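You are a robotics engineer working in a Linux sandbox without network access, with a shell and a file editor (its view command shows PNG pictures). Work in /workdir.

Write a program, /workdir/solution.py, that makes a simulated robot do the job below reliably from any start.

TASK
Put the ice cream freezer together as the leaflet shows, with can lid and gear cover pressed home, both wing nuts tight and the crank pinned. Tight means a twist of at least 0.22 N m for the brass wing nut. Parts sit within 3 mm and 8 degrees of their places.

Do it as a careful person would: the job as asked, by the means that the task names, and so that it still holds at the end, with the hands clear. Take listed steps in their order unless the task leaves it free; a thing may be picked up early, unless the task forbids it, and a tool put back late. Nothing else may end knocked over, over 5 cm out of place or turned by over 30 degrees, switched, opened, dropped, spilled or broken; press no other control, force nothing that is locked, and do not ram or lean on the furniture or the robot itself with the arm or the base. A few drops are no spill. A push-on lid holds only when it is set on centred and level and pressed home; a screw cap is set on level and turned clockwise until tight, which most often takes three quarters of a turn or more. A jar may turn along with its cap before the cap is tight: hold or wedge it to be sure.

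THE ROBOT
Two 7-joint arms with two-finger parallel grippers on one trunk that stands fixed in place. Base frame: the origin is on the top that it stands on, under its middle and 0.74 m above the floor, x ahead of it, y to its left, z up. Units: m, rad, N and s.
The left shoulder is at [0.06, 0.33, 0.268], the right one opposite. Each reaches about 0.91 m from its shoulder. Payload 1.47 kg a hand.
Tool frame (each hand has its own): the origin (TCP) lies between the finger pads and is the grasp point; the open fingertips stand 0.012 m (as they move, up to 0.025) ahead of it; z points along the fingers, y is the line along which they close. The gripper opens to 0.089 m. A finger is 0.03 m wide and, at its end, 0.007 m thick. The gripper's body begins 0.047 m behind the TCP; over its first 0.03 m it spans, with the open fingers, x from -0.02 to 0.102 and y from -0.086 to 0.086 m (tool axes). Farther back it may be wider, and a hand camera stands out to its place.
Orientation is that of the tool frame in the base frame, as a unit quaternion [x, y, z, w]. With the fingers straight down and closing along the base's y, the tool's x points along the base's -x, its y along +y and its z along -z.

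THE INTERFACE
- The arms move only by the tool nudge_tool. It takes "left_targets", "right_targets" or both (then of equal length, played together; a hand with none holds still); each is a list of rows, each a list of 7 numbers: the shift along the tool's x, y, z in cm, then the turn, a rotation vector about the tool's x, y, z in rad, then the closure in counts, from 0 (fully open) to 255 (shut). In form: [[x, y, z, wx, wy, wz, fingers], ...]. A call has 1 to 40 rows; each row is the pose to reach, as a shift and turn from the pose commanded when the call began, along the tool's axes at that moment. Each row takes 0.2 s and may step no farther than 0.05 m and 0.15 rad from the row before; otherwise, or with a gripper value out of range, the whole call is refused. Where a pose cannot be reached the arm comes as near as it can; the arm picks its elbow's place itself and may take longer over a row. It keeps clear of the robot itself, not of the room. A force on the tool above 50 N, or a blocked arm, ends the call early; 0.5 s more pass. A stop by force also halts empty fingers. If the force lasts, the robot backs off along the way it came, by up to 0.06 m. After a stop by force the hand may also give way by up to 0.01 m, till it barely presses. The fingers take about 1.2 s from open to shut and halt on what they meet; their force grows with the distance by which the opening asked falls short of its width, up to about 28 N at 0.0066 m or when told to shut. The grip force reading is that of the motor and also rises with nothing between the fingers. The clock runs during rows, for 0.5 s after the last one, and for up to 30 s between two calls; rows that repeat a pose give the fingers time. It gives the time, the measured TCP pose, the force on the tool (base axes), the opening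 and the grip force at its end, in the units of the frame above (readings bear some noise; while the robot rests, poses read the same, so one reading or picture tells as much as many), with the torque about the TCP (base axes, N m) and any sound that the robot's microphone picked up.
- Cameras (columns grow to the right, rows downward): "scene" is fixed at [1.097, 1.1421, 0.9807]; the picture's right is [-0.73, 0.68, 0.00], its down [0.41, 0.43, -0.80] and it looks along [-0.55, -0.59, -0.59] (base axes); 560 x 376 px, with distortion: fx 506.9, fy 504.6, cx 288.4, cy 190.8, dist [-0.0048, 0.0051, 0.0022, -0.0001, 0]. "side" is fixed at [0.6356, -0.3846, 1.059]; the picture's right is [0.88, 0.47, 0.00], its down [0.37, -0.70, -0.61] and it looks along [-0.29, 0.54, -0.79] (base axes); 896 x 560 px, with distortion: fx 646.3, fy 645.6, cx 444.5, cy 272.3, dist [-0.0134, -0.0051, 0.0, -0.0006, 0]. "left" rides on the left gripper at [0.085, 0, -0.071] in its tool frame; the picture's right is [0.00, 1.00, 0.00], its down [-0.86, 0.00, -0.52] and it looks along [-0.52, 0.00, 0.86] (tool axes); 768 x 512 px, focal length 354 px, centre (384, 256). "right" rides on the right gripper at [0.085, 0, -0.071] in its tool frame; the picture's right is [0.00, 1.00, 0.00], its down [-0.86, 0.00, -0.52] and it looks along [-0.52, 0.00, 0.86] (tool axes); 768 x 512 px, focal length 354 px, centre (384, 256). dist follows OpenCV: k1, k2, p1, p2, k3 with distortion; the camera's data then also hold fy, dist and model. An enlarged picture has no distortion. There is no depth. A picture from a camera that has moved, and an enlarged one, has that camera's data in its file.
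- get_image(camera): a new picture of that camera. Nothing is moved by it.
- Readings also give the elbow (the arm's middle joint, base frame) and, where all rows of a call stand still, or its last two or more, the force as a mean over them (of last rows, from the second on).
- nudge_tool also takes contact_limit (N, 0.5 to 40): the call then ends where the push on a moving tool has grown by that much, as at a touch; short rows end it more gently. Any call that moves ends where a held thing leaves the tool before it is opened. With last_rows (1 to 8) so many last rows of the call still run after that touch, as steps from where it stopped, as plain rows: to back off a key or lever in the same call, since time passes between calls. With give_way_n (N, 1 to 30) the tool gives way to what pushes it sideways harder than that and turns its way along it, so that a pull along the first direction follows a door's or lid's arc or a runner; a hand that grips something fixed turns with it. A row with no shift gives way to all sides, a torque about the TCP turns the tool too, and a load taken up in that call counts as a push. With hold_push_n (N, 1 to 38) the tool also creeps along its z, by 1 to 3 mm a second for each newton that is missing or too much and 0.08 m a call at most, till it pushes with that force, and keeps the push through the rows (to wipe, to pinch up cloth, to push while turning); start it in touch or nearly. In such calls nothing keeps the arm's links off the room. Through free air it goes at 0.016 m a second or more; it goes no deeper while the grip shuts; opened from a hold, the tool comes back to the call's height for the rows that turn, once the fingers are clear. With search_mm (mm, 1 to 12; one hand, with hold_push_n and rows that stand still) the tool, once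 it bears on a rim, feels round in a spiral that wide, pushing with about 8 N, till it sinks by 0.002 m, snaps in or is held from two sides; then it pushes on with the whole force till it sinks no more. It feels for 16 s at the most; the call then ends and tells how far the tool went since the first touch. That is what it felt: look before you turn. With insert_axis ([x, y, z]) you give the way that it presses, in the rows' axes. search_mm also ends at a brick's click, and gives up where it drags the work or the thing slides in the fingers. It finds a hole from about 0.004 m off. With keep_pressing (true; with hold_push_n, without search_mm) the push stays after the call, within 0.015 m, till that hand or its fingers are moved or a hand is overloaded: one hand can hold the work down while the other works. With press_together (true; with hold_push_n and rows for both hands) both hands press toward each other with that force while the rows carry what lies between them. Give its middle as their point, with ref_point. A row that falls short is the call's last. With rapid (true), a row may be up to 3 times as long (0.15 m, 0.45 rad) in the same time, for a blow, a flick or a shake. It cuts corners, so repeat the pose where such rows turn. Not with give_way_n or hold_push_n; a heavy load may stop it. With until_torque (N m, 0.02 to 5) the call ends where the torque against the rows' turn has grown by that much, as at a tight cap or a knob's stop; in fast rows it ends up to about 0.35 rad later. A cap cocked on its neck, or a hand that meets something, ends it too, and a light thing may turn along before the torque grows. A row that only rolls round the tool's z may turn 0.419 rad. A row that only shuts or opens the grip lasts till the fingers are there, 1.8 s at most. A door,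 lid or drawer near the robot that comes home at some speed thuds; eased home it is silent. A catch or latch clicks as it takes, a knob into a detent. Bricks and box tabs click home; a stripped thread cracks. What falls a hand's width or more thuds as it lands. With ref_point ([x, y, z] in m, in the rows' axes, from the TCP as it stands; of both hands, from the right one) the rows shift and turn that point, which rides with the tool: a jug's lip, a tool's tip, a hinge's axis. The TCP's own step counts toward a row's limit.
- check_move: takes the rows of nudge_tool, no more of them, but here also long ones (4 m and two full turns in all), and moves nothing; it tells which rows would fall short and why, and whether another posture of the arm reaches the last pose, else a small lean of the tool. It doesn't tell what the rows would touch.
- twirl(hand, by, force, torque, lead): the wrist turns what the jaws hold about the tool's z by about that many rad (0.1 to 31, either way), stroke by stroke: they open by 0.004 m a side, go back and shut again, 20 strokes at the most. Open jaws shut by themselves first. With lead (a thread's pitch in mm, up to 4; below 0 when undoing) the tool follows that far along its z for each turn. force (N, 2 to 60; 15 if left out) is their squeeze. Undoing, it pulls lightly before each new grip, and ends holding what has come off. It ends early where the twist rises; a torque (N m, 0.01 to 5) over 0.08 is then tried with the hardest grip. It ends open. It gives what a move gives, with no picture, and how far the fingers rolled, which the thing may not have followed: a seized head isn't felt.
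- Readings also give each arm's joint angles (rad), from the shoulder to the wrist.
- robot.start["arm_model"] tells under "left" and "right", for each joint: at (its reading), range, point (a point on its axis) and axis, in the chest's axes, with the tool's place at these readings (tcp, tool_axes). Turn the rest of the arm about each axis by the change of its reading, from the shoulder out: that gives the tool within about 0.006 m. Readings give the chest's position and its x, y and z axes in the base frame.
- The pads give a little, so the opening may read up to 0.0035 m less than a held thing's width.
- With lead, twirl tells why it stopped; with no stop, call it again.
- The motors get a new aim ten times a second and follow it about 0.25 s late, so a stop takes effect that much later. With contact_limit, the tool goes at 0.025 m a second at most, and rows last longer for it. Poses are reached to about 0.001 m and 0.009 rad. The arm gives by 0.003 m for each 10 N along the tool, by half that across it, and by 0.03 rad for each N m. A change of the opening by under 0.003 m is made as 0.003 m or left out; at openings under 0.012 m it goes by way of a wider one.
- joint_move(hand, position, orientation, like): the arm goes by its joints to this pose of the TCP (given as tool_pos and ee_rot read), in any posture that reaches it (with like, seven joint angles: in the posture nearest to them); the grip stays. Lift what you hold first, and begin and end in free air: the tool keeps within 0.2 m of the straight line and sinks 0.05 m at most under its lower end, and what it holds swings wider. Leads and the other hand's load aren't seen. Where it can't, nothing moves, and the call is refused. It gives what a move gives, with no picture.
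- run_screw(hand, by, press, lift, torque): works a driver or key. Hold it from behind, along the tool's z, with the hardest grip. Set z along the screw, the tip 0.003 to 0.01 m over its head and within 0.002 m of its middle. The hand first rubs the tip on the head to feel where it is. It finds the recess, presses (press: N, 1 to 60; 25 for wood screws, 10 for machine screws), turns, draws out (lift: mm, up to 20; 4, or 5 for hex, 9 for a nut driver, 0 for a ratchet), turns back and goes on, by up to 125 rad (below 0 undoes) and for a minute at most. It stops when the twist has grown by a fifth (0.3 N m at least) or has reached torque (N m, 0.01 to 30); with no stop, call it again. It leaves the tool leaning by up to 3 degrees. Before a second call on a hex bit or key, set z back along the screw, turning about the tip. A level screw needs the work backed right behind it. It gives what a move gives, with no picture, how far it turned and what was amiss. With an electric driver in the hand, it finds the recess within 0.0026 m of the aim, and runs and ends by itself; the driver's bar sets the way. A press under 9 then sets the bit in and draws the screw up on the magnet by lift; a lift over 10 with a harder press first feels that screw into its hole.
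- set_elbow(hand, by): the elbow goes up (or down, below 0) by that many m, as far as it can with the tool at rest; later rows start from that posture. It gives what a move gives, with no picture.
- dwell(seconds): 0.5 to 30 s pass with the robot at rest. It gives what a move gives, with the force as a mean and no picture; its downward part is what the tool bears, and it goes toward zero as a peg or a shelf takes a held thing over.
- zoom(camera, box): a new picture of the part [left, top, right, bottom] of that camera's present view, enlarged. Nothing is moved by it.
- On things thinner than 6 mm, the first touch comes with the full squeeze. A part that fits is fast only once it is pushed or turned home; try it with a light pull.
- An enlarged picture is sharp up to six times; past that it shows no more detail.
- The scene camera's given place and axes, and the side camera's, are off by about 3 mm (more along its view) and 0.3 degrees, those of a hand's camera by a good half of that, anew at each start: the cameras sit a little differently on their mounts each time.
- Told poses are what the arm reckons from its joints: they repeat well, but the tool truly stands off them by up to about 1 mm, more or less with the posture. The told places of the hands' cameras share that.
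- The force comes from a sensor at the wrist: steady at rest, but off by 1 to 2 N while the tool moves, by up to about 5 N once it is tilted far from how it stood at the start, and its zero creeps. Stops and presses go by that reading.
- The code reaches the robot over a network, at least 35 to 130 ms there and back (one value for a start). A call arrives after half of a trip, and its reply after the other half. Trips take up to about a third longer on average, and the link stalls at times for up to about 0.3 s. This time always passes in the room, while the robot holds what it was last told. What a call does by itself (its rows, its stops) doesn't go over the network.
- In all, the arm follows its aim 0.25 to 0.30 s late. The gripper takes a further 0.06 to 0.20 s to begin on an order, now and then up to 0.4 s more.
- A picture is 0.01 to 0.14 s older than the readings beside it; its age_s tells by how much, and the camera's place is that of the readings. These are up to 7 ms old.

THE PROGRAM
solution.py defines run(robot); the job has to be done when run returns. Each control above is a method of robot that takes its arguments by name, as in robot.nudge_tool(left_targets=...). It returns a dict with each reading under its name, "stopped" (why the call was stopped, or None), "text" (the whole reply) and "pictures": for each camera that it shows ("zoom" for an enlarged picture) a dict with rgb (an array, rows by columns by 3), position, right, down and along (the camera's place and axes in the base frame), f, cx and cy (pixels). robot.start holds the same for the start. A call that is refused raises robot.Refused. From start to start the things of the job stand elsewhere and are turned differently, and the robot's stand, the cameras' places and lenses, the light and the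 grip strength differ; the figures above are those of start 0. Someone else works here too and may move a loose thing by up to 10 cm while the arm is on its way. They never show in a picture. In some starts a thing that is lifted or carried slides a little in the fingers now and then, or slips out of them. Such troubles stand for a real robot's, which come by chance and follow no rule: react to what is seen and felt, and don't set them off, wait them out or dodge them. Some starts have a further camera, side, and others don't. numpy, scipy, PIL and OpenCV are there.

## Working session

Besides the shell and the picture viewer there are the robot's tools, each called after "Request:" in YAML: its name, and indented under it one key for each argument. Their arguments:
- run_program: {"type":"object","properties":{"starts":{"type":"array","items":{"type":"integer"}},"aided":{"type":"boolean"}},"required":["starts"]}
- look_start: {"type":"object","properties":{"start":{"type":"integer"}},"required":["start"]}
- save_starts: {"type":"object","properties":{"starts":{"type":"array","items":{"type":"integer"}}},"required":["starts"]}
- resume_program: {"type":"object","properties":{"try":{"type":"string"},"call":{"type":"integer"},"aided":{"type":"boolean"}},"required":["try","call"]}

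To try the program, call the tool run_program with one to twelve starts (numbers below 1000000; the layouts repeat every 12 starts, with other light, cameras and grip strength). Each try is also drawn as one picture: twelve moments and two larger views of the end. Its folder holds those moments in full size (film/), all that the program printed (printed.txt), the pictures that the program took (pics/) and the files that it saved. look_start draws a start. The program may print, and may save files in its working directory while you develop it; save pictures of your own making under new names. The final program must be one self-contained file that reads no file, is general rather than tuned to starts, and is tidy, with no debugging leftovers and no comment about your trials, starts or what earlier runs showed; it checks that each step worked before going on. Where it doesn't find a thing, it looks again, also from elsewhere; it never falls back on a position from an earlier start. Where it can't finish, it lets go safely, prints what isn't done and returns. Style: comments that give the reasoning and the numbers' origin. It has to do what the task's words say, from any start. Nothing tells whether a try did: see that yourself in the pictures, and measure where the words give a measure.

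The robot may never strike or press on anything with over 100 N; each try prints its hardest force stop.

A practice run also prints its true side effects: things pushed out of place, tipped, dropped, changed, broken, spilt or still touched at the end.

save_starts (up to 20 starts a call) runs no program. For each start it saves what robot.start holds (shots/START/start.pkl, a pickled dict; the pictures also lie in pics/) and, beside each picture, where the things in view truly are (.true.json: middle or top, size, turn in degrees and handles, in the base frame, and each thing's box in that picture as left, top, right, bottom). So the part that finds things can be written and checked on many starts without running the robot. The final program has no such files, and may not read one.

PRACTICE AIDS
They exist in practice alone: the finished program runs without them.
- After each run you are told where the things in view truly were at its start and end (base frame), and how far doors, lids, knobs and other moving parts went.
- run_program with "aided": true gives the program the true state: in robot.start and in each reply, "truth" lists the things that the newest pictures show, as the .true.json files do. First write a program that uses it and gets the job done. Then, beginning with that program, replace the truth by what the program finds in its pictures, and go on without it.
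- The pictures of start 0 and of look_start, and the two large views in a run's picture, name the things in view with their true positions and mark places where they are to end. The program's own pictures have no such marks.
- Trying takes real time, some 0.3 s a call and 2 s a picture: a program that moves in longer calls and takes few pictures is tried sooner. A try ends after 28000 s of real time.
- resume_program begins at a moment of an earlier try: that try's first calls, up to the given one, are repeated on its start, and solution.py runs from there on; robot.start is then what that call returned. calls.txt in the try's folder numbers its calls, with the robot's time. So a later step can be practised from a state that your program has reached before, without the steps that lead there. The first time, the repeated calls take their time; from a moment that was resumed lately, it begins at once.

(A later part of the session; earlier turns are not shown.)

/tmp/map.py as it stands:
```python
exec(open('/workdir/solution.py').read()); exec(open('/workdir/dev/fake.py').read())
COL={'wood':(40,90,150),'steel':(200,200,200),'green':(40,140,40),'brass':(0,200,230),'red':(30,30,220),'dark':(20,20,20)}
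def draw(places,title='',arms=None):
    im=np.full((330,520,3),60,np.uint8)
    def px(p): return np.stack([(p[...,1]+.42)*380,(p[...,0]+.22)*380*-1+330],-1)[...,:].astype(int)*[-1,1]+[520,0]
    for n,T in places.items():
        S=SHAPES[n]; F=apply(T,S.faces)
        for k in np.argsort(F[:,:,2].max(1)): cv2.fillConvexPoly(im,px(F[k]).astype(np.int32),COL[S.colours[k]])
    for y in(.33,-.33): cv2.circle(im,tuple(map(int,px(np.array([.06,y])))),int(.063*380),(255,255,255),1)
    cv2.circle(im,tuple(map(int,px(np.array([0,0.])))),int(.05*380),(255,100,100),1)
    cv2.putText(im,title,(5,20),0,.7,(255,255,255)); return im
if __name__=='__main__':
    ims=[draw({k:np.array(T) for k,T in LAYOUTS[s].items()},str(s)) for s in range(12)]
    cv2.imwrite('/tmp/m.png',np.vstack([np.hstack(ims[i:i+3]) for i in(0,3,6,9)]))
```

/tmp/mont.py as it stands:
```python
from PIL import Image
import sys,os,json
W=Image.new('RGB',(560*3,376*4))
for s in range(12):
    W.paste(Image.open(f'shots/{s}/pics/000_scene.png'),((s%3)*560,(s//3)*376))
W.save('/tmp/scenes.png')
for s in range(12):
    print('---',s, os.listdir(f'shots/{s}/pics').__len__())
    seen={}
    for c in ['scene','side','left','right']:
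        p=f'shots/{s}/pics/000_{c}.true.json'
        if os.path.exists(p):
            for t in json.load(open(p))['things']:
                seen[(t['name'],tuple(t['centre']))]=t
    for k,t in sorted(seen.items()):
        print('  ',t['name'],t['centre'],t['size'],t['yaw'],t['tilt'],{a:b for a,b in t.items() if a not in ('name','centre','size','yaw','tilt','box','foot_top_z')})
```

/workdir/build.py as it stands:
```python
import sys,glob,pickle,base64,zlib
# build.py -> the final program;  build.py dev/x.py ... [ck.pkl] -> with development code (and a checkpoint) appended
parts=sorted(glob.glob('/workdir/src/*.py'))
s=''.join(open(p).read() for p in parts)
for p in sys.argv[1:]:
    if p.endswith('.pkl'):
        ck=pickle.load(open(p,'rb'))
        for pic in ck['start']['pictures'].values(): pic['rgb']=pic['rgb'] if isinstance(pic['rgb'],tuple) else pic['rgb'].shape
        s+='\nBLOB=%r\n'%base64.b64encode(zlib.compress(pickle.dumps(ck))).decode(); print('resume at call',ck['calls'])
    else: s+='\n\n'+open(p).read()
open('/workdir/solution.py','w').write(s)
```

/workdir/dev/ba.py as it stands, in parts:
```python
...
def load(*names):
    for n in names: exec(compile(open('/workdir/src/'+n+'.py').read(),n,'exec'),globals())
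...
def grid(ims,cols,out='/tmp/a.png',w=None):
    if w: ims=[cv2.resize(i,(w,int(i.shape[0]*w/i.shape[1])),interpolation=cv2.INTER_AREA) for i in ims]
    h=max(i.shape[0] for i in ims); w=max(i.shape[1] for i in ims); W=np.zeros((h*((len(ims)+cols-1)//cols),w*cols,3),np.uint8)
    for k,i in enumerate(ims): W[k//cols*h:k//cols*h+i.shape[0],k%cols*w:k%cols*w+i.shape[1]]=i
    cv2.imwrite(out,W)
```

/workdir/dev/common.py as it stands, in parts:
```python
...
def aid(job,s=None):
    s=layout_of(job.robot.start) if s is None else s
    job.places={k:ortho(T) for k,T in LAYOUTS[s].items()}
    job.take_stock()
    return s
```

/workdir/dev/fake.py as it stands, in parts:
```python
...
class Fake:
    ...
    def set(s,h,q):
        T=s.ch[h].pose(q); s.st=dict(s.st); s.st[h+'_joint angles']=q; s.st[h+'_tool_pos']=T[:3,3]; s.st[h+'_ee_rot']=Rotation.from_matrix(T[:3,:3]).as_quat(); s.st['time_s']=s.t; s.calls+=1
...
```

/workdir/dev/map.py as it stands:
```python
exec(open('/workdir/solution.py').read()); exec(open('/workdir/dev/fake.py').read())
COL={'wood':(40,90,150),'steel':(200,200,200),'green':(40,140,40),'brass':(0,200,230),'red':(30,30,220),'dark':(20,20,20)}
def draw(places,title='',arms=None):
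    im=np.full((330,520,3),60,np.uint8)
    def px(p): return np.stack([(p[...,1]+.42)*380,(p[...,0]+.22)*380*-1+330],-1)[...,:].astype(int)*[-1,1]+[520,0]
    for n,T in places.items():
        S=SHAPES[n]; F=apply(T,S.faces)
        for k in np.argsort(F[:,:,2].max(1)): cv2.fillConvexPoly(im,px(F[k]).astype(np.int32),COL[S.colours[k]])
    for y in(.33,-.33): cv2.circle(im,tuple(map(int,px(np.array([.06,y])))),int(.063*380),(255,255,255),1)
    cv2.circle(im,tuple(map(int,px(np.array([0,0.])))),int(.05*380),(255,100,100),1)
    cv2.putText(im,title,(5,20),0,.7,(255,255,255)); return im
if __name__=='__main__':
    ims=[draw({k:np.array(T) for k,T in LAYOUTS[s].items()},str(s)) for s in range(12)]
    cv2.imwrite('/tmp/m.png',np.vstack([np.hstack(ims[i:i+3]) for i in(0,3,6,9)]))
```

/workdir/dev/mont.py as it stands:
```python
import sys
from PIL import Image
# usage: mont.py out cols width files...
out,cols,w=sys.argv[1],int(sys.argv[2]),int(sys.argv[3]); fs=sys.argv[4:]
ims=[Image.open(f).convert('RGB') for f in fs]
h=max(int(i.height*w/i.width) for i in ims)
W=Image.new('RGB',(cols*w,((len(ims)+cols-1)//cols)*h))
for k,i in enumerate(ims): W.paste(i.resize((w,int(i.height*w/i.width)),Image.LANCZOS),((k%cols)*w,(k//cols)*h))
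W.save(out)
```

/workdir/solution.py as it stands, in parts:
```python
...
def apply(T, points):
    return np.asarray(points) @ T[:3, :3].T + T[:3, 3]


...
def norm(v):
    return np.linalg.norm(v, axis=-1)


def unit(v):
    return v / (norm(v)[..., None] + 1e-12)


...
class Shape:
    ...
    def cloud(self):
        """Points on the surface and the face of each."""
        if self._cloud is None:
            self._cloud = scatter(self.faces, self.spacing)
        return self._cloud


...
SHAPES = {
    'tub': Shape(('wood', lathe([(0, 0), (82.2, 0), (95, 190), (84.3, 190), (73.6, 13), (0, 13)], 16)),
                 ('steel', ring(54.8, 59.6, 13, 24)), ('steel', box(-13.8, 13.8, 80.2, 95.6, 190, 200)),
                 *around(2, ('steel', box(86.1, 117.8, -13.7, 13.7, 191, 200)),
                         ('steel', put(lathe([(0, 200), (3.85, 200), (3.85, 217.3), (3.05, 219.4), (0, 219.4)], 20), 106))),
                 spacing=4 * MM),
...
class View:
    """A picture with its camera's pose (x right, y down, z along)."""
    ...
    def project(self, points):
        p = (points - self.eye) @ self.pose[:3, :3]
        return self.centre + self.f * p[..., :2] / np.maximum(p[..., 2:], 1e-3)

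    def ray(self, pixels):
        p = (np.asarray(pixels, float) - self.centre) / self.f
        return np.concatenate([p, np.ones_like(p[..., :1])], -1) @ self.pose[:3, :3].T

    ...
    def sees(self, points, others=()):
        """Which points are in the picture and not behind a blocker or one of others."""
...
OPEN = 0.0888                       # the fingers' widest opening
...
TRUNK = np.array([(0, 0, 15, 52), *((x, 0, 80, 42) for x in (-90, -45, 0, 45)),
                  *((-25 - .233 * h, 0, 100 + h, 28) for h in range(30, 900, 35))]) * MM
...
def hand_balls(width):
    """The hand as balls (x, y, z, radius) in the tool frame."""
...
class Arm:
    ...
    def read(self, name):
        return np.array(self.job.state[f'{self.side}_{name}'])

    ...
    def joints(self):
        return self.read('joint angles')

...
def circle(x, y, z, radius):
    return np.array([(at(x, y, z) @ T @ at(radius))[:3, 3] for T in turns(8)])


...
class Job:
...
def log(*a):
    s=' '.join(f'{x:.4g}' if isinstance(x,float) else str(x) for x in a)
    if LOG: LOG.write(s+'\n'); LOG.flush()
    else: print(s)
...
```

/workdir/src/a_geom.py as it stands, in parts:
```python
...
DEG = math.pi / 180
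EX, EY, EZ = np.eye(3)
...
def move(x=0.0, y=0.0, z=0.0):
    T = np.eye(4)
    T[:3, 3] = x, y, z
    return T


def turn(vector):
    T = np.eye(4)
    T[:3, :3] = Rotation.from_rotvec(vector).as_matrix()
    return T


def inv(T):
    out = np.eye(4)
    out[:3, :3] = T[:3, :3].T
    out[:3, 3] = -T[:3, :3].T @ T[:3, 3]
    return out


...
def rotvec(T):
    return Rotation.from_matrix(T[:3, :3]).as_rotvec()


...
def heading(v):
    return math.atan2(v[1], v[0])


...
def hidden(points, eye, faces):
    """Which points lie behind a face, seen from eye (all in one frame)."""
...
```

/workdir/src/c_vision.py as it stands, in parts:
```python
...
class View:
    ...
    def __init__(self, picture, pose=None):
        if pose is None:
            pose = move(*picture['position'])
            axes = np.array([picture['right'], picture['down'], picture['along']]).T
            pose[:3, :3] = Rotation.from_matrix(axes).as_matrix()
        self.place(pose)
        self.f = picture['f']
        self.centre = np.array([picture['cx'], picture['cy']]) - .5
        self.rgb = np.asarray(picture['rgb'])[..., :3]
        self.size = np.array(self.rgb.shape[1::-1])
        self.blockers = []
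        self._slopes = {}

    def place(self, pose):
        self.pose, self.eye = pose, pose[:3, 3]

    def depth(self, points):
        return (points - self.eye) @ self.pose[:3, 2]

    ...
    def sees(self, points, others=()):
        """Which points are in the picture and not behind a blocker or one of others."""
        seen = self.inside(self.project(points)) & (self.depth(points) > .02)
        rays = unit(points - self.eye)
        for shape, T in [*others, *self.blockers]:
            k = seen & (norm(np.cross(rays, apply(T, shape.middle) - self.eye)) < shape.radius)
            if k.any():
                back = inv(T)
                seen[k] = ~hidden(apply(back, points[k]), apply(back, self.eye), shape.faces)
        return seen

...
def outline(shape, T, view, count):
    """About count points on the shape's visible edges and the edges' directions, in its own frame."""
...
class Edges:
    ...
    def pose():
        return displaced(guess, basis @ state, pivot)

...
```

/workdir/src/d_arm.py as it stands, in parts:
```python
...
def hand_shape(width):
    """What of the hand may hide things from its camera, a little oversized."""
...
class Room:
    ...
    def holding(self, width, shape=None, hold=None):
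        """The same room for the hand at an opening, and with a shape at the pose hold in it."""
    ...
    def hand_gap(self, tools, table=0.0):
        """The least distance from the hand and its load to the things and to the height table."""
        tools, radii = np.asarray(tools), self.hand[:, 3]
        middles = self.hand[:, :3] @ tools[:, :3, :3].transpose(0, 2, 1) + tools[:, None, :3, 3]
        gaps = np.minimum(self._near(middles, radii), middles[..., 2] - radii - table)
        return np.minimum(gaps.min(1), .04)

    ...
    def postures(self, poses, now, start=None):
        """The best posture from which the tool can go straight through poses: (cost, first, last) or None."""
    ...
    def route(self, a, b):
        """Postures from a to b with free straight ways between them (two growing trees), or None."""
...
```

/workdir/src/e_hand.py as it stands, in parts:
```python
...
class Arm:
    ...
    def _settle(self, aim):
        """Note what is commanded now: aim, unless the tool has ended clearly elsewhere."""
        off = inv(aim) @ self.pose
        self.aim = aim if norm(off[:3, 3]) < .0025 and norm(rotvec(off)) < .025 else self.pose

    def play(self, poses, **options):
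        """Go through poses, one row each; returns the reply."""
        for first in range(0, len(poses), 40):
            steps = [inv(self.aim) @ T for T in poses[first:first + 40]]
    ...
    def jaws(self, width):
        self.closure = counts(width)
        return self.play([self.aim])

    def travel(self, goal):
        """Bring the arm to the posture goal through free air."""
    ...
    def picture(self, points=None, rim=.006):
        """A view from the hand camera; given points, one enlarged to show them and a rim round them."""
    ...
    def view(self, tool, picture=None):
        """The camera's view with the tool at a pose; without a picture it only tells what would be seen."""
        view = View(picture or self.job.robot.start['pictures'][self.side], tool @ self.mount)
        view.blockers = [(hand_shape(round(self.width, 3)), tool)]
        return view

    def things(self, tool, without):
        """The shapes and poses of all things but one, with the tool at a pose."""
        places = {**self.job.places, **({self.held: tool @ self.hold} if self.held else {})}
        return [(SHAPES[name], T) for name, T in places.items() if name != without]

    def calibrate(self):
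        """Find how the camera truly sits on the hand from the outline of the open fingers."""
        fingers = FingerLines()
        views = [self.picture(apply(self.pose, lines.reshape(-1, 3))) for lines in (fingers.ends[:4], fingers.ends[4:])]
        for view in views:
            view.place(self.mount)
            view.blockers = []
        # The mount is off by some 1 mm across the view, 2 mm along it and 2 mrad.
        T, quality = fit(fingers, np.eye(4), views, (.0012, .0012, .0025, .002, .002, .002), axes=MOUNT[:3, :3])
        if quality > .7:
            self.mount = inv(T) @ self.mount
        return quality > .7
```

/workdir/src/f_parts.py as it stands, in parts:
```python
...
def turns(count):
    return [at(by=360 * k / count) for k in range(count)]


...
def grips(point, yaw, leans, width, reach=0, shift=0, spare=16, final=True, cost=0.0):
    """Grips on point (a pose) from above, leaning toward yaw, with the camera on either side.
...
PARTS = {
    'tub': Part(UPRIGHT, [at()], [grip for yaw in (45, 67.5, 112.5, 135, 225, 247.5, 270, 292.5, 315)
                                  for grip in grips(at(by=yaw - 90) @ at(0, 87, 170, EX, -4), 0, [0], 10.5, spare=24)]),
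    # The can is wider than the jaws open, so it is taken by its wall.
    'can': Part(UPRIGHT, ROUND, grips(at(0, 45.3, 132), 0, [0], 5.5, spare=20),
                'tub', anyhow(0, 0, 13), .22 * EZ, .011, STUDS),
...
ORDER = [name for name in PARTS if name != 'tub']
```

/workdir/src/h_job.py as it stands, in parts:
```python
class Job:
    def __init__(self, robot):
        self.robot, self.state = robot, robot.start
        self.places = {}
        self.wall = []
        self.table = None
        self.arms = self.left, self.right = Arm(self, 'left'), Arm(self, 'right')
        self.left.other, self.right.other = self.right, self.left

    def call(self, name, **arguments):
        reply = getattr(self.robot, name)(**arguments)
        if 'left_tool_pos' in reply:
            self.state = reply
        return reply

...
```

```bash
cd /workdir; cat runs/009_start10/log.txt; ls runs/009_start10; python3 dev/mont.py /tmp/m.png 2 700 runs/009_start10/f00[3-9]*.jpg
```

```text
layout 10
  fit#1 run fingers n=2 q=0.90 d= [ 0.93  1.57 -2.04] r= [ 0.   -0.03 -0.09]
left True
  fit#2 run fingers n=2 q=0.78 d= [0.49 0.73 0.89] r= [-0.01  0.03 -0.02]
right True
take (np.float64(0.8256760317081095), 14)
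5 t=2.9 jaws r [ 326.6 -329.9  356.7] F [ 0.  -0.1  0.1] M [0.01 0.   0.  ] w=35.2  right joints allow a turn about the tool's z of: [6.283, -1.571]
6 t=5.8 travel r [306.2 164.1 265.3] F [ 0.1 -0.1  0. ] M [0.02 0.02 0.  ] w=35.2  
  fit#3 locate tub n=1 q=0.64 d= [-1.24 -1.05  0.36] r= [-0.07  0.09  0.24]
8 t=7.8 fetch r [304.1 166.4 230.2] F [-0.3 -0.2  0.1] M [ 0.04 -0.03  0.  ] w=35.2  right joints allow a turn about the tool's z of: [5.585, -0.524]
  fit#4 locate tub n=2 q=0.61 d= [ 0.   -0.14  0.14] r= [ 0.09  0.13 -0.02]
10 t=10.4 fetch r [303.2 168.4 194.9] F [-0.3 -0.2  0. ] M [ 0.04 -0.03  0.01] w=35.2 {'contact_limit': 6} right joints allow a turn about the tool's z of: [6.109, -0.698]
11 t=11.8 jaws r [303.1 168.5 195. ] F [-0.5  0.3  0. ] M [ 0.08 -0.03 -0.16] w=10.7  right joints allow a turn about the tool's z of: [6.109, -0.698]
== checkpoint tubheld call 11 wall 13s
12 t=12.6 run r [303.1 168.5 195. ] F [-0.2  0.7 -0.3] M [ 0.08 -0.02 -0.15] w=10.7  right joints allow a turn about the tool's z of: [6.109, -0.698]
13 t=13.4 run r [303.1 168.5 195. ] F [ 0.1  1.1 -3.1] M [ 0.06 -0.01 -0.15] w=10.7  right joints allow a turn about the tool's z of: [6.109, -0.698]
14 t=14.2 run r [303.1 168.5 195. ] F [ 0.4  1.3 -6.2] M [ 0.09 -0.05 -0.17] w=10.7  right joints allow a turn about the tool's z of: [6.109, -0.698]
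15 t=15.1 run r [303.3 167.5 198.9] F [ -0.3   1.  -10.2] M [-0.26 -0.1  -0.04] w=10.7  right joints allow a turn about the tool's z of: [6.109, -0.524]
16 t=15.9 run r [304.  167.4 198.6] F [-0.1 -2.8 -5.9] M [-0.26 -0.04  0.15] w=10.7  right joints allow a turn about the tool's z of: [6.109, -0.524]
17 t=17.3 run r [310.2 162.2 195.1] F [-2.6 -1.2 -6.2] M [-0.05 -0.04  0.38] w=10.7  right joints allow a turn about the tool's z of: [5.76, -0.524]
18 t=18.7 run r [317.4 156.5 195.4] F [-2.9  0.1 -6.8] M [-0.03 -0.13  0.33] w=10.7  right joints allow a turn about the tool's z of: [5.76, -0.524]
19 t=20.1 run r [326.4 150.8 195.6] F [-3.7  0.1 -5.4] M [-0.07 -0.02  0.39] w=10.7  right joints allow a turn about the tool's z of: [5.76, -0.524]
20 t=21.6 run r [333.8 145.2 195.6] F [-3.4 -0.4 -5. ] M [ 0.   -0.04  0.38] w=10.7  right joints allow a turn about the tool's z of: [5.76, -0.524]
21 t=22.4 run r [333.8 145.2 195.6] F [-3.7 -1.  -3.5] M [-0.05 -0.03  0.4 ] w=10.7  right joints allow a turn about the tool's z of: [5.76, -0.524]
22 t=24.0 jaws r [334.2 145.2 195.8] F [-0.1 -0.3  0.1] M [0.06 0.   0.01] w=34.8  right joints allow a turn about the tool's z of: [5.76, -0.524]
23 t=25.4 release r [335.8 143.4 215.8] F [-0.3 -0.1 -0.4] M [ 0.02 -0.03  0.01] w=34.8  right joints allow a turn about the tool's z of: [5.76, -0.524]
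24 t=26.4 release r [337. 139. 266.] F [-0.1 -0.1 -0.1] M [ 0.01 -0.01  0.01] w=34.8  right joints allow a turn about the tool's z of: [5.76, -0.524]
  fit#5 locate tub n=1 q=0.47 d= [-0.75 -1.02 -0.78] r= [-0.46  0.21  0.26]
27 t=29.7 travel l [278.8 762.8 377.8] F [ 0.3 -0.1  0. ] M [0.02 0.04 0.  ] w=88.8  
== checkpoint can call 27 wall 36s
28 t=32.9 jaws r [337.1 139.  265.5] F [-0.2  0.1 -0.2] M [-0.01 -0.02  0.01] w=25.5  right joints allow a turn about the tool's z of: [5.76, -0.524]
29 t=34.6 travel r [165.3  -7.8 227. ] F [-0.1 -0.2 -0.1] M [ 0.02 -0.01  0.  ] w=25.5  
  fit#6 locate can n=1 q=0.89 d= [-0.92 -0.12  0.81] r= [ 0.13 -0.06 -0.  ]
31 t=35.8 fetch r [164.2  -7.4 192.5] F [-0.1 -0.2  0.1] M [ 0.03 -0.01  0.  ] w=25.5  right joints allow a turn about the tool's z of: [6.109, -1.745]
  fit#7 locate can n=2 q=0.47 d= [-0.03 -0.04  0.08] r= [-0.01  0.01 -0.  ]
33 t=37.7 fetch r [164.2  -7.5 180. ] F [-0.9 -0.5  1.4] M [ 0.04 -0.03  0.01] w=25.5 {'contact_limit': 6} right joints allow a turn about the tool's z of: [6.109, -1.745] | stopped in row 6 (right hand): the force on the tool changed by as much as was asked; the commanded pose now lies on the row's line, as far along as the tool got
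34 t=38.8 fetch r [164.2  -7.8 230.1] F [-0.3 -0.1  0. ] M [ 0.02 -0.03  0.01] w=25.5  right joints allow a turn about the tool's z of: [6.109, -1.92]
calls.txt
ck_can.pkl
ck_tubheld.pkl
f001.pkl
f001_fingers.jpg
f002.pkl
f002_fingers.jpg
f003.pkl
f003_tub.jpg
f004.pkl
f004_tub.jpg
f005.pkl
f005_tub.jpg
f006.pkl
f006_can.jpg
f007.pkl
f007_can.jpg
film
film.png
log.txt
p_tub.jpg
pics
printed.txt
solution.py
```

View /tmp/m.png

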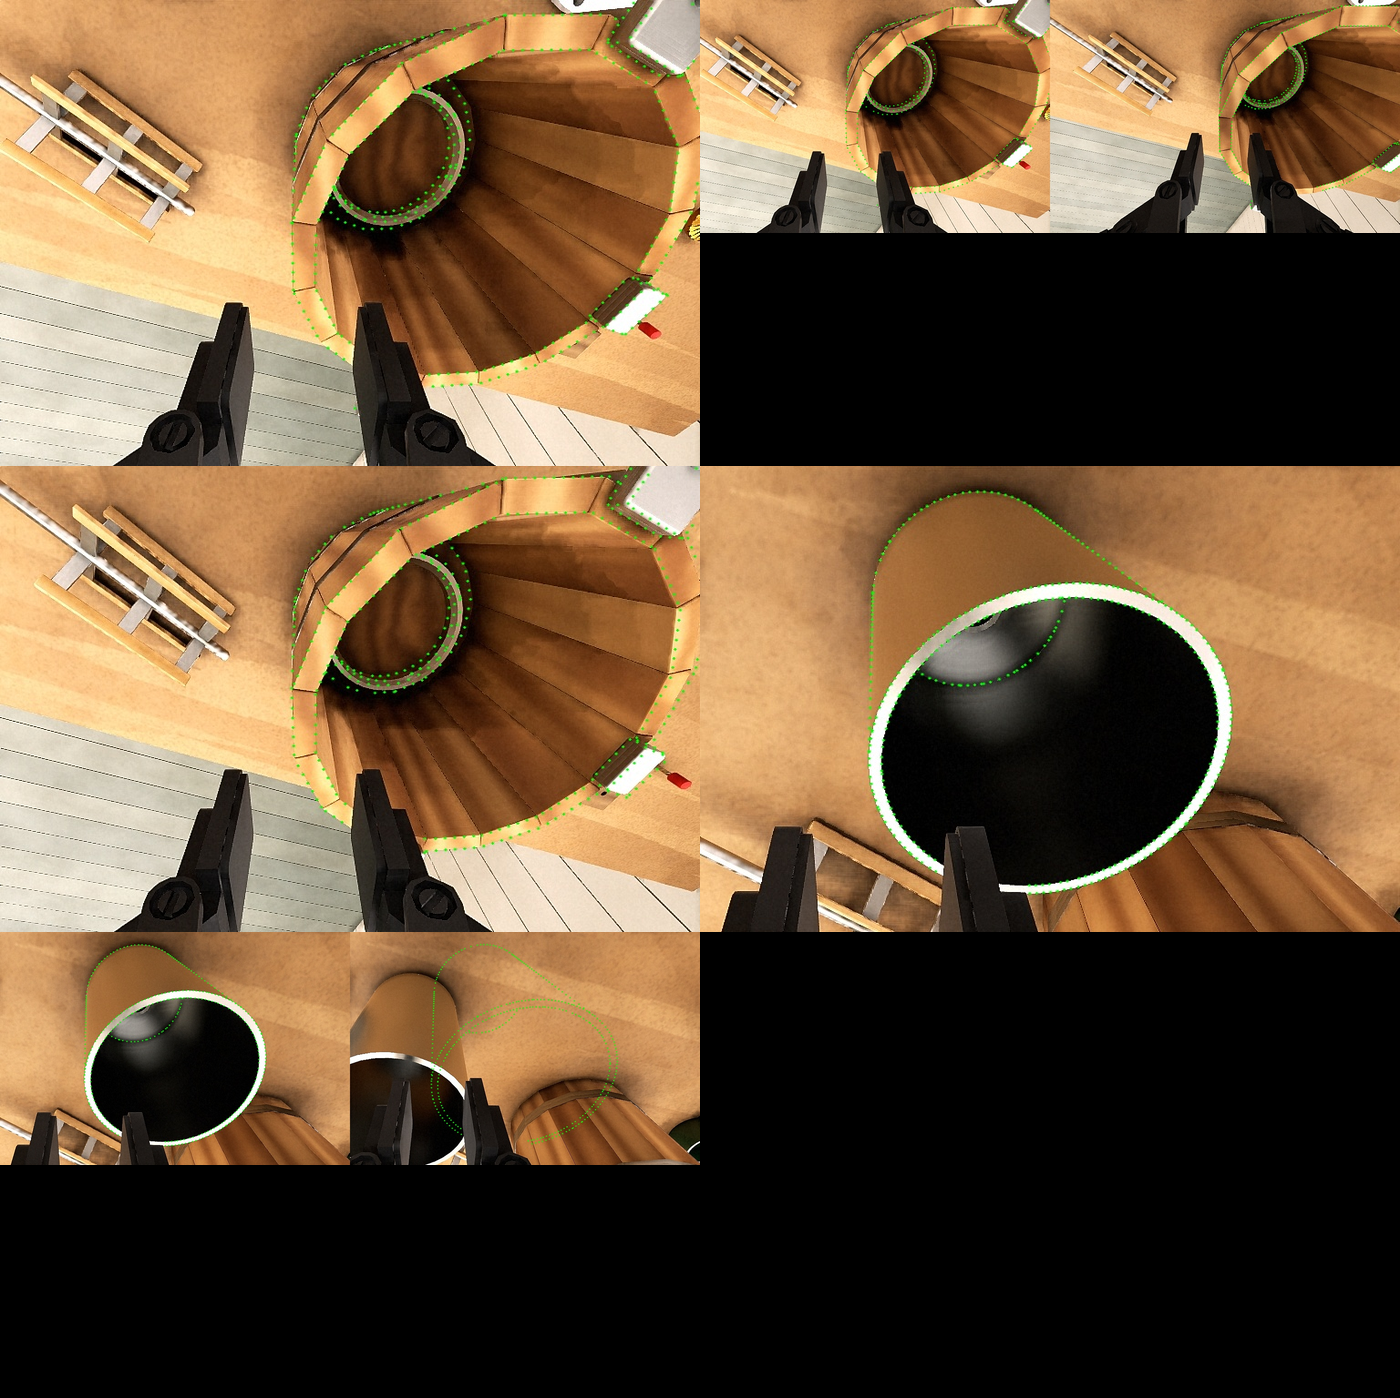

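```bash
cd /workdir; python3 build.py dev/layouts.py dev/common.py; cat > /tmp/col.py <<'E'
exec(open('/workdir/solution.py').read()); exec(open('/workdir/dev/fake.py').read())
import glob
rows={}; tabs=[]
for n in sorted(int(p.split('/')[-1]) for p in glob.glob('/workdir/shots/*')):
    r=Fake(n); job=Job(r); aid(job,n%12)
    balls=np.concatenate([np.c_[a.chain.balls(a.joints[None])[0][0],a.chain.radii] for a in job.arms]+[np.c_[apply(a.pose,hand_balls(OPEN)[:,:3]),hand_balls(OPEN)[:,3]] for a in job.arms]+[TRUNK])
    for cam,p in r.start['pictures'].items():
        v=View(p); things=[(SHAPES[k],T) for k,T in job.places.items()]
        def vis(P):
            ok=v.sees(P,things); ray=unit(P-v.eye); d=balls[:,:3]-v.eye; al=ray@d.T
            off=np.sqrt(np.maximum((d**2).sum(1)-al**2,0)); return ok&~((off<balls[:,3]+.006)&(al>.06)&(al<norm(P-v.eye)[:,None])).any(1)
        def col(P): uv=np.round(v.project(P)).astype(int); return v.rgb[uv[:,1],uv[:,0]].astype(float)
        g=np.mgrid[-.1:.8:.02,-.4:.9:.02,0:1].reshape(3,-1).T; g=g[job.table.find_simplex(g[:,:2])>=0]; g=g[vis(g)]
        if len(g)<30: continue
        tab=np.median(col(g),0); tabs.append((n,cam,tab))
        def add(k,c): 
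            L=np.log(c+8)-np.log(tab+8); rows.setdefault(k,[]).append(np.c_[L[:,1]-L[:,0],L[:,2]-L[:,1],L[:,1],np.full(len(L),n)])
        add('table',col(g))
        for k,T in job.places.items():
            S=SHAPES[k]; P,f=S.cloud(); up=(S.normals[f]@T[2,:3])>.6; P,f=apply(T,P[up]),f[up]; s=slice(None,None,max(1,len(P)//200)); P,f=P[s],f[s]; ok=vis(P)
            if cam=='scene' and k in('pin','nut 1','nut 2','dasher','can'): continue
            for c in set(S.colours[f]):
                m=ok&(S.colours[f]==c)
                if m.any(): add(k.split()[0]+':'+c,col(P[m]))
T=np.array([t for _,_,t in tabs]); L=np.log(T+8); print('table abs',np.percentile(np.c_[L[:,1]-L[:,0],L[:,2]-L[:,1],T[:,1]],[0,10,50,90,100],axis=0).T)
im=np.full((900,1500,3),255,np.uint8)
for i,(k,x) in enumerate(sorted(rows.items())):
    x=np.concatenate(x); print(f'{k:14s}',len(x),*[np.percentile(x[:,j],[10,25,50,75,90]).round(2) for j in range(3)])
    o=np.array([i%5*300+110,i//5*225+120])
    for a,b in x[::max(1,len(x)//1500),:2]: cv2.circle(im,tuple(map(int,o+np.clip([a*100,-b*80],-110,170))),0,(0,0,0))
    cv2.drawMarker(im,tuple(map(int,o)),(0,0,255),0,200); cv2.putText(im,k,tuple(map(int,o+(-100,-95))),0,.5,(255,0,0))
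cv2.imwrite('/tmp/m.png',im)
E
python3 /tmp/col.py
```

```text
table abs [[ -0.365  -0.333  -0.279  -0.2    -0.15 ]
 [ -0.556  -0.474  -0.405  -0.337  -0.285]
 [ 87.    102.    126.    154.6   209.   ]]
block:wood     20998 [-0.06 -0.01  0.02  0.04  0.05] [-0.03  0.01  0.05  0.07  0.1 ] [-0.55 -0.2  -0.03  0.07  0.14]
can:steel      1569 [0.02 0.17 0.24 0.28 0.31] [0.07 0.27 0.36 0.41 0.45] [-1.75 -0.6  -0.08  0.42  0.61]
cover:green    29014 [0.26 0.46 0.58 0.69 0.79] [-0.02  0.07  0.16  0.22  0.25] [-0.6  -0.4  -0.24 -0.08  0.08]
crank:green    7961 [0.05 0.23 0.45 0.63 0.8 ] [-0.17 -0.06  0.03  0.16  0.27] [-0.98 -0.47 -0.25  0.03  0.22]
crank:red      15242 [-0.64 -0.53 -0.4  -0.21 -0.03] [-0.02  0.04  0.15  0.23  0.28] [-1.34 -1.12 -0.89 -0.64 -0.22]
dasher:steel   4126 [-0.01  0.07  0.17  0.23  0.27] [-0.01  0.1   0.27  0.36  0.4 ] [-0.78 -0.39 -0.04  0.24  0.45]
dasher:wood    4521 [-0.06 -0.01  0.04  0.09  0.13] [-0.17 -0.08 -0.01  0.06  0.14] [-0.49 -0.15  0.1   0.29  0.41]
frame:green    14629 [0.19 0.39 0.6  0.82 0.99] [-0.21 -0.09  0.04  0.18  0.28] [-1.46 -0.7  -0.36 -0.07  0.17]
frame:steel    1016 [0.01 0.15 0.23 0.28 0.31] [0.04 0.24 0.35 0.39 0.42] [-0.59 -0.12  0.32  0.52  0.65]
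gear:brass     13617 [-0.22 -0.08 -0.01  0.05  0.12] [-1.35 -0.88 -0.56 -0.36 -0.21] [-0.76 -0.33 -0.06  0.18  0.38]
lid:steel      11898 [0.18 0.25 0.28 0.31 0.33] [0.32 0.38 0.41 0.44 0.46] [0.14 0.34 0.47 0.62 0.7 ]
nut:brass      14998 [-0.17 -0.05  0.02  0.09  0.16] [-0.95 -0.63 -0.4  -0.22 -0.06] [-0.7  -0.22  0.09  0.32  0.5 ]
pin:red        1368 [-0.93 -0.77 -0.63 -0.34 -0.11] [0.   0.06 0.15 0.26 0.31] [-0.81 -0.62 -0.47 -0.22  0.02]
table          41314 [-0.04 -0.02  0.    0.03  0.06] [-0.05 -0.02  0.    0.02  0.05] [-0.36 -0.13  0.    0.11  0.21]
tub:steel      1308 [-0.04  0.1   0.23  0.27  0.3 ] [0.02 0.22 0.35 0.4  0.42] [-0.73 -0.3   0.2   0.4   0.52]
tub:wood       3514 [-0.25 -0.11 -0.02  0.05  0.11] [-0.31 -0.13 -0.04  0.03  0.13] [-1.12 -0.37 -0.01  0.23  0.37]
```

View /tmp/m.png

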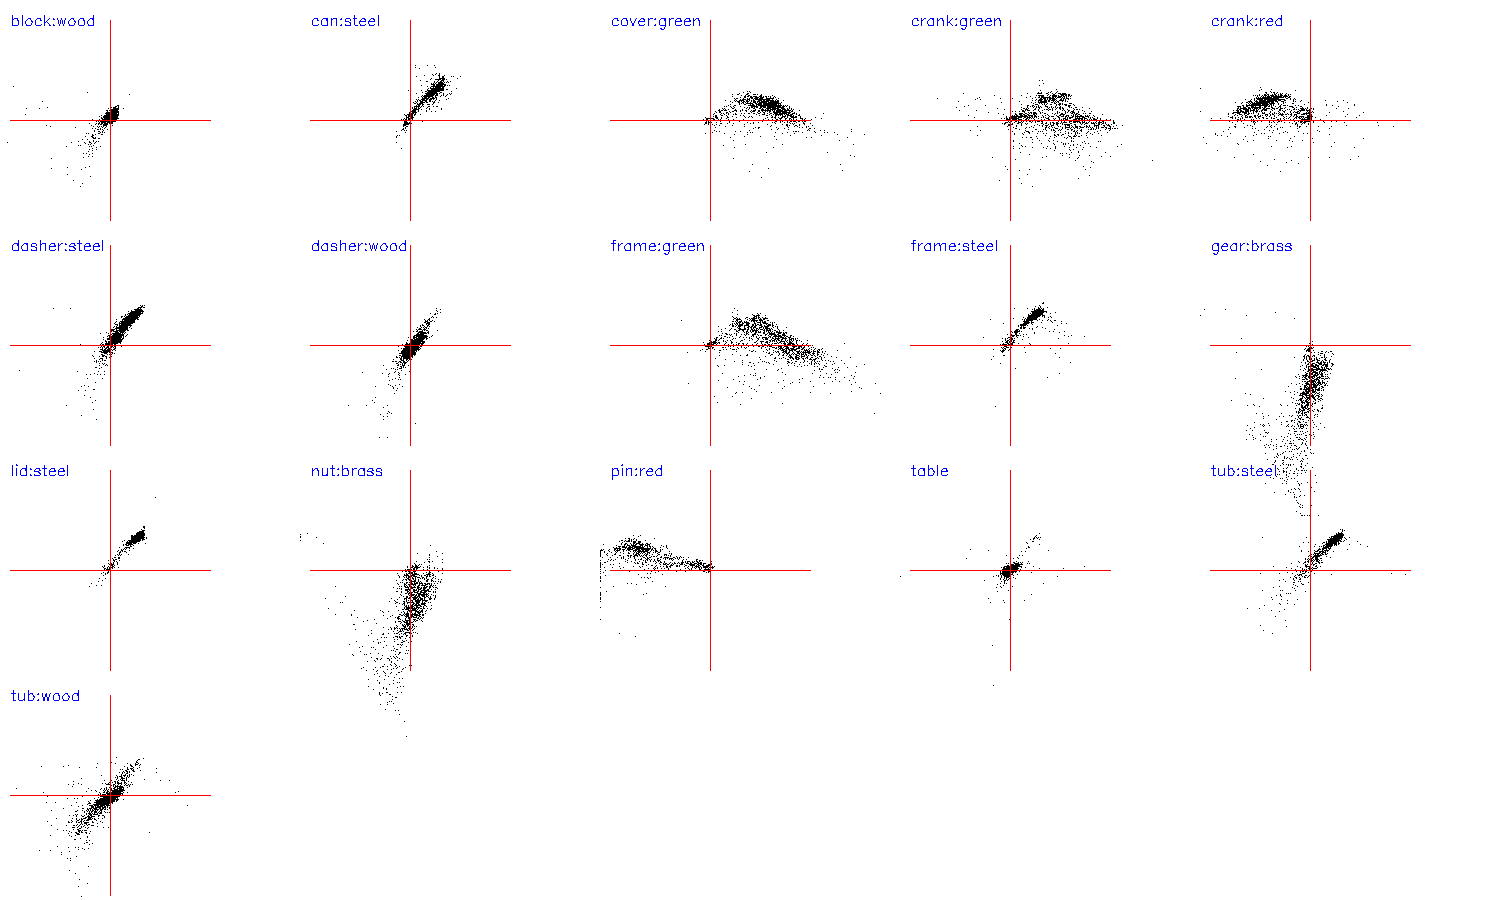

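```bash
cd /workdir; cat > src/c_wsearch.py <<'E'


# ---------------------------------------------------------------------------
# Search: all views are laid onto level layers, and a thing's top view is slid over them
# ---------------------------------------------------------------------------

PAINTS = ['green', 'red', 'brass', 'steel', 'wood']


def paints(rgb):
    """How much each pixel looks like each of the paints, from 0 to 1.

    The ratios green/red and blue/green are taken relative to those of the table's wood,
    which removes brightness and colour cast. The bounds were read off close-ups of the parts.
    """
    logs = np.log(cv2.GaussianBlur(rgb.astype(np.float32), (0, 0), .7) + 8)
    a, b = logs[..., 1] - logs[..., 0], logs[..., 2] - logs[..., 1]
    wood = (np.abs(a + .27) < .16) & (np.abs(b + .42) < .2) & (logs[..., 1] > 4.1)
    a, b = (x - (np.median(x[wood]) if wood.mean() > .08 else usual) for x, usual in ((a, -.27), (b, -.41)))

    def ramp(x, low, high):
        return np.clip((x - low) / (high - low), 0, 1)

    green = ramp(a - .6 * np.maximum(b, 0), .15, .3)
    found = [green, ramp(np.minimum(b, 0) - a, .15, .35),
             ramp(1.5 * np.minimum(a, 0) - np.maximum(a - .2, 0) - b, .12, .3),
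             ramp(np.minimum(b, 2.5 * a), .12, .28) * (1 - green)]
    return np.stack(found + [1 - np.max(found, 0)], -1).astype(np.float32)


def uncovered(view, things):
    """The picture's pixels that are neither robot nor one of the things."""
    mask = np.ones(view.rgb.shape[:2], np.uint8)
    for shape, T in view.blockers[:1] + things:
        faces = apply(T, shape.faces)
        for face in view.project(faces[(view.depth(faces) > .005).all(1)]):
            cv2.fillConvexPoly(mask, np.clip(face, -9999, 9999).astype(np.int32), 0)
    for ball in view.robot[view.depth(view.robot[:, :3]) > view.robot[:, 3] + .02]:
        cv2.circle(mask, view.project(ball[:3]).astype(int).tolist(), int(view.f * ball[3] / view.depth(ball[:3])), 0, -1)
    return cv2.erode(mask, np.ones((3, 3), np.uint8)).astype(np.float32)


class Layers:
    """The paints and edges that the views show, on average, in each cell of a level layer."""

    def __init__(self, views, things, low, high, cell):
        self.grid = np.mgrid[low[0]:high[0]:cell, low[1]:high[1]:cell, 0:1][..., 0].transpose(1, 2, 0).astype(np.float32)
        self.sources, self.known = [], {}
        for view in views:
            blur = max(.3 * cell * view.f / view.eye[2] * view.pose[2, 2] ** 2, .3)
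            tone = np.sqrt(view.rgb.astype(np.float32) + 8) * 16
            self.sources.append((view, uncovered(view, things), *(cv2.GaussianBlur(x, (0, 0), blur) for x in (tone, view.paints))))

    def at(self, z):
        """Seven maps: the five paints, and the edges' strength times cosine and sine of twice their normal's heading."""
        if z not in self.known:
            total, weights = np.zeros((*self.grid.shape[:2], 7), np.float32), .2
            points = self.grid + np.float32(z * EZ)
            for view, mask, tone, paint in self.sources:
                pixels = view.project(points).astype(np.float32)
                weight = cv2.remap(mask, pixels, None, cv2.INTER_NEAREST) * (view.depth(points) > .05)
                if weight.any():
                    flat = cv2.remap(tone, pixels, None, cv2.INTER_LINEAR)
                    dx, dy = (cv2.Sobel(flat, -1, *order, scale=1 / 4) for order in ((0, 1), (1, 0)))
                    xx, xy, yy = (np.einsum('ijk,ijk->ij', p, q) for p, q in ((dx, dx), (dx, dy), (dy, dy)))
                    edges = np.stack([xx - yy, 2 * xy], -1) / (xx + yy + 20 ** 2)[..., None]
                    weight = cv2.erode(weight.astype(np.float32), np.ones((3, 3), np.uint8))[..., None]
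                    total += weight * np.concatenate([cv2.remap(paint, pixels, None, cv2.INTER_LINEAR), edges], -1)
                    weights = weights + weight
            self.known[z] = np.ascontiguousarray(cv2.GaussianBlur(total / weights, (0, 0), .6).transpose(2, 0, 1))
        return self.known[z]


def top_view(shape, rest, cell):
    """What marks a resting shape from above: points on its paints, on the table round it and on its edges."""
    lens = dict(rgb=np.zeros((1, 1, 3)), f=4000, cx=1000, cy=1000)
    view = View(lens, move(*apply(rest, shape.middle) + 2 * EZ) @ turn(EX * math.pi))
    view.size = np.array([2000, 2000])

    def plain(points, count):
        """Some of the points that can be seen from most sides."""
        seen = sum(~hidden(points, apply(inv(rest), view.eye + side), shape.faces) for side in (0, EX, EY, -EX, -EY))
        k = np.flatnonzero(seen >= 4)
        return np.random.default_rng(0).permutation(k)[:count]

    points, faces = shape.cloud()
    up = np.flatnonzero((shape.normals[faces] @ rest[2, :3] > .4) & np.isin(shape.colours[faces], PAINTS))
    up = up[::len(up) // 1500 + 1]
    marks = []
    for paint in sorted(set(shape.colours[faces[up]])):
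        some = points[up[shape.colours[faces[up]] == paint]]
        marks.append((PAINTS.index(paint), apply(rest, some[plain(some, 30)])))
    marks = [(paint, some) for paint, some in marks if len(some) > 3]
    edge, along = outline(shape, rest, view, 200)
    k = plain(edge, 70)
    edge, along = apply(rest, edge[k]), along[k] @ rest[:3, :3].T
    rim = edge + np.cross(unit(along * (1, 1, 0)), EZ) * (.004 + 1.5 * cell) * np.array([1, -1])[:, None, None]
    rim = rim.reshape(-1, 3)
    rim = rim[cKDTree(apply(rest, points)[:, :2]).query(rim[:, :2])[0] > .003 + cell][:40]
    return marks, rim, edge, np.arctan2(along[:, 1], along[:, 0]) + math.pi / 2


def search(shape, rests, period, views, things, low, high):
    """The likeliest poses of a shape between the corners low and high, as (score, pose), best first."""
    cell = float(np.clip(shape.radius / 22, .0028, .012))
    pad = int(shape.radius / cell) + 5
    layers = Layers(views, things, np.subtract(low[:2], pad * cell), np.add(high[:2], pad * cell), cell)
    rows, columns = np.array(layers.grid.shape[:2]) - 2 * pad
    peaks = []
    for rest in rests:
        rest = move(*-apply(rest, shape.middle) * (1, 1, 0)) @ rest
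        marks, rim, edge, normals = top_view(shape, rest, cell)
        own = [paint for paint, _ in marks if PAINTS[paint] != 'wood']
        for yaw in np.linspace(0, period, int(period * min(shape.radius / cell, 20) / 1.7) + 1, endpoint=False):
            terms = [(paint, some, 1 / len(marks)) for paint, some in marks]
            terms += [(paint, rim, -.7 / len(own)) for paint in own]
            terms += [(5, edge, 2 * np.cos(2 * (normals + yaw))), (6, edge, 2 * np.sin(2 * (normals + yaw)))]
            score = np.zeros((rows, columns), np.float32)
            for feature, points, weight in terms:
                cells = np.round(apply(turn(EZ * yaw), points) / (cell, cell, 2.5 * cell)).astype(int) + (pad, pad, 0)
                for (i, j, k), w in zip(cells, np.broadcast_to(weight, len(points)) / max(len(points), 1)):
                    score += np.float32(w) * layers.at(k * 2.5 * cell)[feature, i:i + rows, j:j + columns]
            for _ in range(3):
                i, j = np.unravel_index(score.argmax(), score.shape)
                peaks.append((float(score[i, j]), move(*layers.grid[i + pad, j + pad]) @ turn(EZ * yaw) @ rest))
                cv2.circle(score, (int(j), int(i)), pad // 2, -9, -1)
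    probe, chosen = shape.cloud()[0][::20], []
    for score, T in sorted(peaks, key=lambda peak: -peak[0]):
        if len(chosen) < 5 and all(norm(apply(T, probe) - apply(U, probe)).mean() > .35 * shape.radius for _, U in chosen):
            chosen.append((score, T))
    return chosen
E
python3 - <<'E'
def sub(path,a,b,n=1):
    s=open(path).read(); assert s.count(a)>=1,(path,a); open(path,'w').write(s.replace(a,b,n))
sub('/workdir/src/c_vision.py',"""        self.blockers = []
        self._slopes = {}
""","""        self.blockers = []                  # shapes with their poses that may hide things
        self.robot = np.zeros((0, 4))       # the robot as balls
        self._slopes = {}

    @functools.cached_property
    def paints(self):
        return paints(self.rgb)
""")
sub('/workdir/src/c_vision.py',"""        rays = unit(points - self.eye)
""","""        rays = unit(points - self.eye)
        middles, radii = self.robot[:, :3] - self.eye, self.robot[:, 3]
        along = rays @ middles.T
        seen &= ~((along ** 2 > norm(middles) ** 2 - radii ** 2) & (along > radii + .02)
                  & (along < norm(points - self.eye)[:, None] - radii)).any(1)
""")
sub('/workdir/src/e_hand.py',"""        view.blockers = [(hand_shape(round(self.width, 3)), tool)]
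        return view
""","""        view.blockers = [(hand_shape(round(self.width, 3)), tool)]
        view.robot = np.r_[TRUNK, self.other.body(), self.body()[:len(self.chain.link)][self.chain.link < 5]]
        return view

    def body(self):
        \"\"\"The arm and its hand as balls.\"\"\"
        hand = hand_balls(self.width)
        return np.r_[np.c_[self.chain.balls(self.joints[None])[0][0], self.chain.radii],
                     np.c_[apply(self.pose, hand[:, :3]), hand[:, 3]]]
""")
sub('/workdir/src/e_hand.py',"""            view.blockers = []
""","""            view.blockers, view.robot = [], view.robot[:0]
""")
sub('/workdir/src/e_hand.py',"""        off = inv(aim) @ self.pose
        self.aim = aim if norm(off[:3, 3]) < .0025 and norm(rotvec(off)) < .025 else self.pose
""","""        off = inv(aim) @ self.pose
        # The arm gives by 0.3 mm for each N, and by 0.03 rad for each N m.
        near = (norm(off[:3, 3]) < .0025 + .00035 * norm(self.force)
                and norm(rotvec(off)) < .025 + .035 * norm(self.read('ft_torque')))
        self.aim = aim if near else self.pose
""")
sub('/workdir/src/h_job.py',"        self.wall = []\n","        self.wall = [(EX, -.14)]            # until it is known, nothing low goes far behind the feet\n")
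E
cat >> src/h_job.py <<'E'

    # -- finding things ----------------------------------------------------

    def fixed_views(self):
        """Enlarged quarters of the fixed cameras' pictures; unlike the whole ones they are undistorted."""
        views = []
        for camera in sorted(set(self.robot.start['pictures']) - {'left', 'right'}):
            height, width = self.robot.start['pictures'][camera]['rgb'].shape[:2]
            for u, v in ((0, 0), (.45, 0), (0, .45), (.45, .45)):
                window = [int(x) for x in (u * width, v * height, (u + .55) * width, (v + .55) * height)]
                views.append(View(self.call('zoom', camera=camera, box=window)['pictures']['zoom']))
                views[-1].robot = np.r_[TRUNK, self.left.body(), self.right.body()]
        return views

    def overlook(self, arm, point, eye):
        """A wide view of point with the camera at eye; None if the arm cannot get there."""
        along = unit(np.subtract(point, eye))
        camera = move(*eye) @ turn(np.cross(-EZ, along) / np.sinc(math.acos(-along[2]) / math.pi)) @ turn(EX * math.pi)
        room = arm.room().holding(OPEN)
        tools = [camera @ roll @ inv(arm.mount) for roll in turns(8)]
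        found = [room.postures([tool], arm.joints) for tool in tools if room.hand_gap([tool])[0] > .03]
        for _, posture, _ in sorted(filter(None, found), key=lambda found: found[0])[:2]:
            if arm.room().route(arm.joints, posture):
                arm.travel(posture)
                arm.jaws(OPEN)
                return arm.picture()
        return None

    def tub_move(self):
        """Where the tub should stand so that the shoulders and a turning hand clear its studs.

        The shoulder's bulge sweeps 0.135 m round the foot at a wing nut's height, and the wings
        add 0.024 m. The move stays within the 0.05 m and 30 degrees that count as in place.
        """
        tub, feet = self.places['tub'], np.array([arm.chain.foot for arm in self.arms])
        others = {name: apply(T, SHAPES[name].cloud()[0]) for name, T in self.places.items() if name != 'tub'}
        points = np.concatenate([*others.values(), [9 * EX]])
        # The tub's wall widens by 1 in 15 from a radius of 0.083 m.
        walls = .083 + points[:, 2] / 15
        handles = np.array([apply(T, PARTS[name].grips[-1].pose[:3, 3] if name == 'dasher' else SHAPES[name].middle)
                            for name, T in self.places.items() if name in ORDER] + [9 * EX])

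        def cost(step, spin):
            T = move(*step) @ tub @ turn(EZ * spin)
            gaps = [(norm((points - tub[:3, 3] - share * step)[:, :2]) - walls).min() for share in (0, .5, 1)]
            if min(gaps) < min(.008, gaps[0]):
                return np.inf
            ends = apply(T, [(-.106, 0, 0), (.106, 0, 0), (0, .14, 0)])
            tight = np.clip((.168, .168, .19) - norm(ends[:, None] - feet).min(1), 0, 1).sum()
            crowded = np.clip(.17 - norm((handles - T[:3, 3])[:, :2]), 0, 1)
            return tight + 6 * crowded @ crowded + .05 * norm(step) + .01 * abs(spin) + .008 * bool(norm(step) or spin)

        moves = [(size * T[:3, 0], spin * DEG) for size in (0, .015, .03, .044) for T in turns(18 if size else 1)
                 for spin in (0, -12, 12, -24, 24)]
        step, spin = min(moves, key=lambda both: cost(*both))
        return move(*step) @ tub @ turn(EZ * spin)
E
cat > /tmp/tm.py <<'E'
exec(open('/workdir/dev/map.py').read().split("if __name__")[0])
ims=[]
for n in range(12):
    job=Job(Fake(n)); aid(job,n); T0=job.places['tub']; t=time.time(); T=job.tub_move(); job.places['tub']=T
    print(n,(T[:3,3]-T0[:3,3])*1e3,rotvec(inv(T0)@T)[2]/DEG,norm(apply(T,[(-.106,0,0),(0,.14,0)])-job.left.chain.foot),'theta',-job.left.joints[0]/DEG,'%.1fs'%(time.time()-t))
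    ims.append(draw(job.places,str(n)))
    for cam in ('scene','side'):
        try:
            for t in json.load(open(f'/workdir/shots/{n}/pics/000_{cam}.true.json'))['things']:
                if 'salt' in t['name']: print('   salt',t['centre'],t['size'],t['yaw'])
        except FileNotFoundError: pass
cv2.imwrite('/tmp/m.png',np.vstack([np.hstack(ims[i:i+3]) for i in(0,3,6,9)]))
E
python3 build.py dev/layouts.py dev/common.py; python3 /tmp/tm.py
```

```text
0 [ 41.346 -15.049   0.   ] 12.0 [0.16  0.202] theta 18.391945223699427 0.9s
1 [ 41.346 -15.049   0.   ] 24.0 [0.154 0.201] theta 46.12310250803127 0.7s
2 [ 22.    -38.105   0.   ] 0.0 [0.173 0.244] theta 59.58761069360562 0.7s
3 [ 33.706 -28.283   0.   ] 0.0 [0.17  0.262] theta 89.09493714284301 0.7s
4 [ 22.    -38.105   0.   ] 12.0 [0.175 0.191] theta 30.08028424436822 0.7s
5 [  7.641 -43.332   0.   ] 12.0 [0.171 0.194] theta 87.08958485988514 0.7s
6 [0. 0. 0.] 0.0 [0.336 0.481] theta 53.8007369627843 0.7s
7 [  7.641 -43.332   0.   ] 0.0 [0.166 0.218] theta 83.59454230958711 0.7s
8 [ 22.    -38.105   0.   ] 0.0 [0.169 0.227] theta 85.19882413595342 0.7s
9 [0. 0. 0.] 0.0 [0.339 0.504] theta 43.08642619383791 0.7s
10 [ 22.    -38.105   0.   ] 0.0 [0.172 0.233] theta 84.11020432520485 0.7s
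11 [44.  0.  0.] 12.000000000000002 [0.171 0.235] theta 86.68851440329355 0.7s
```

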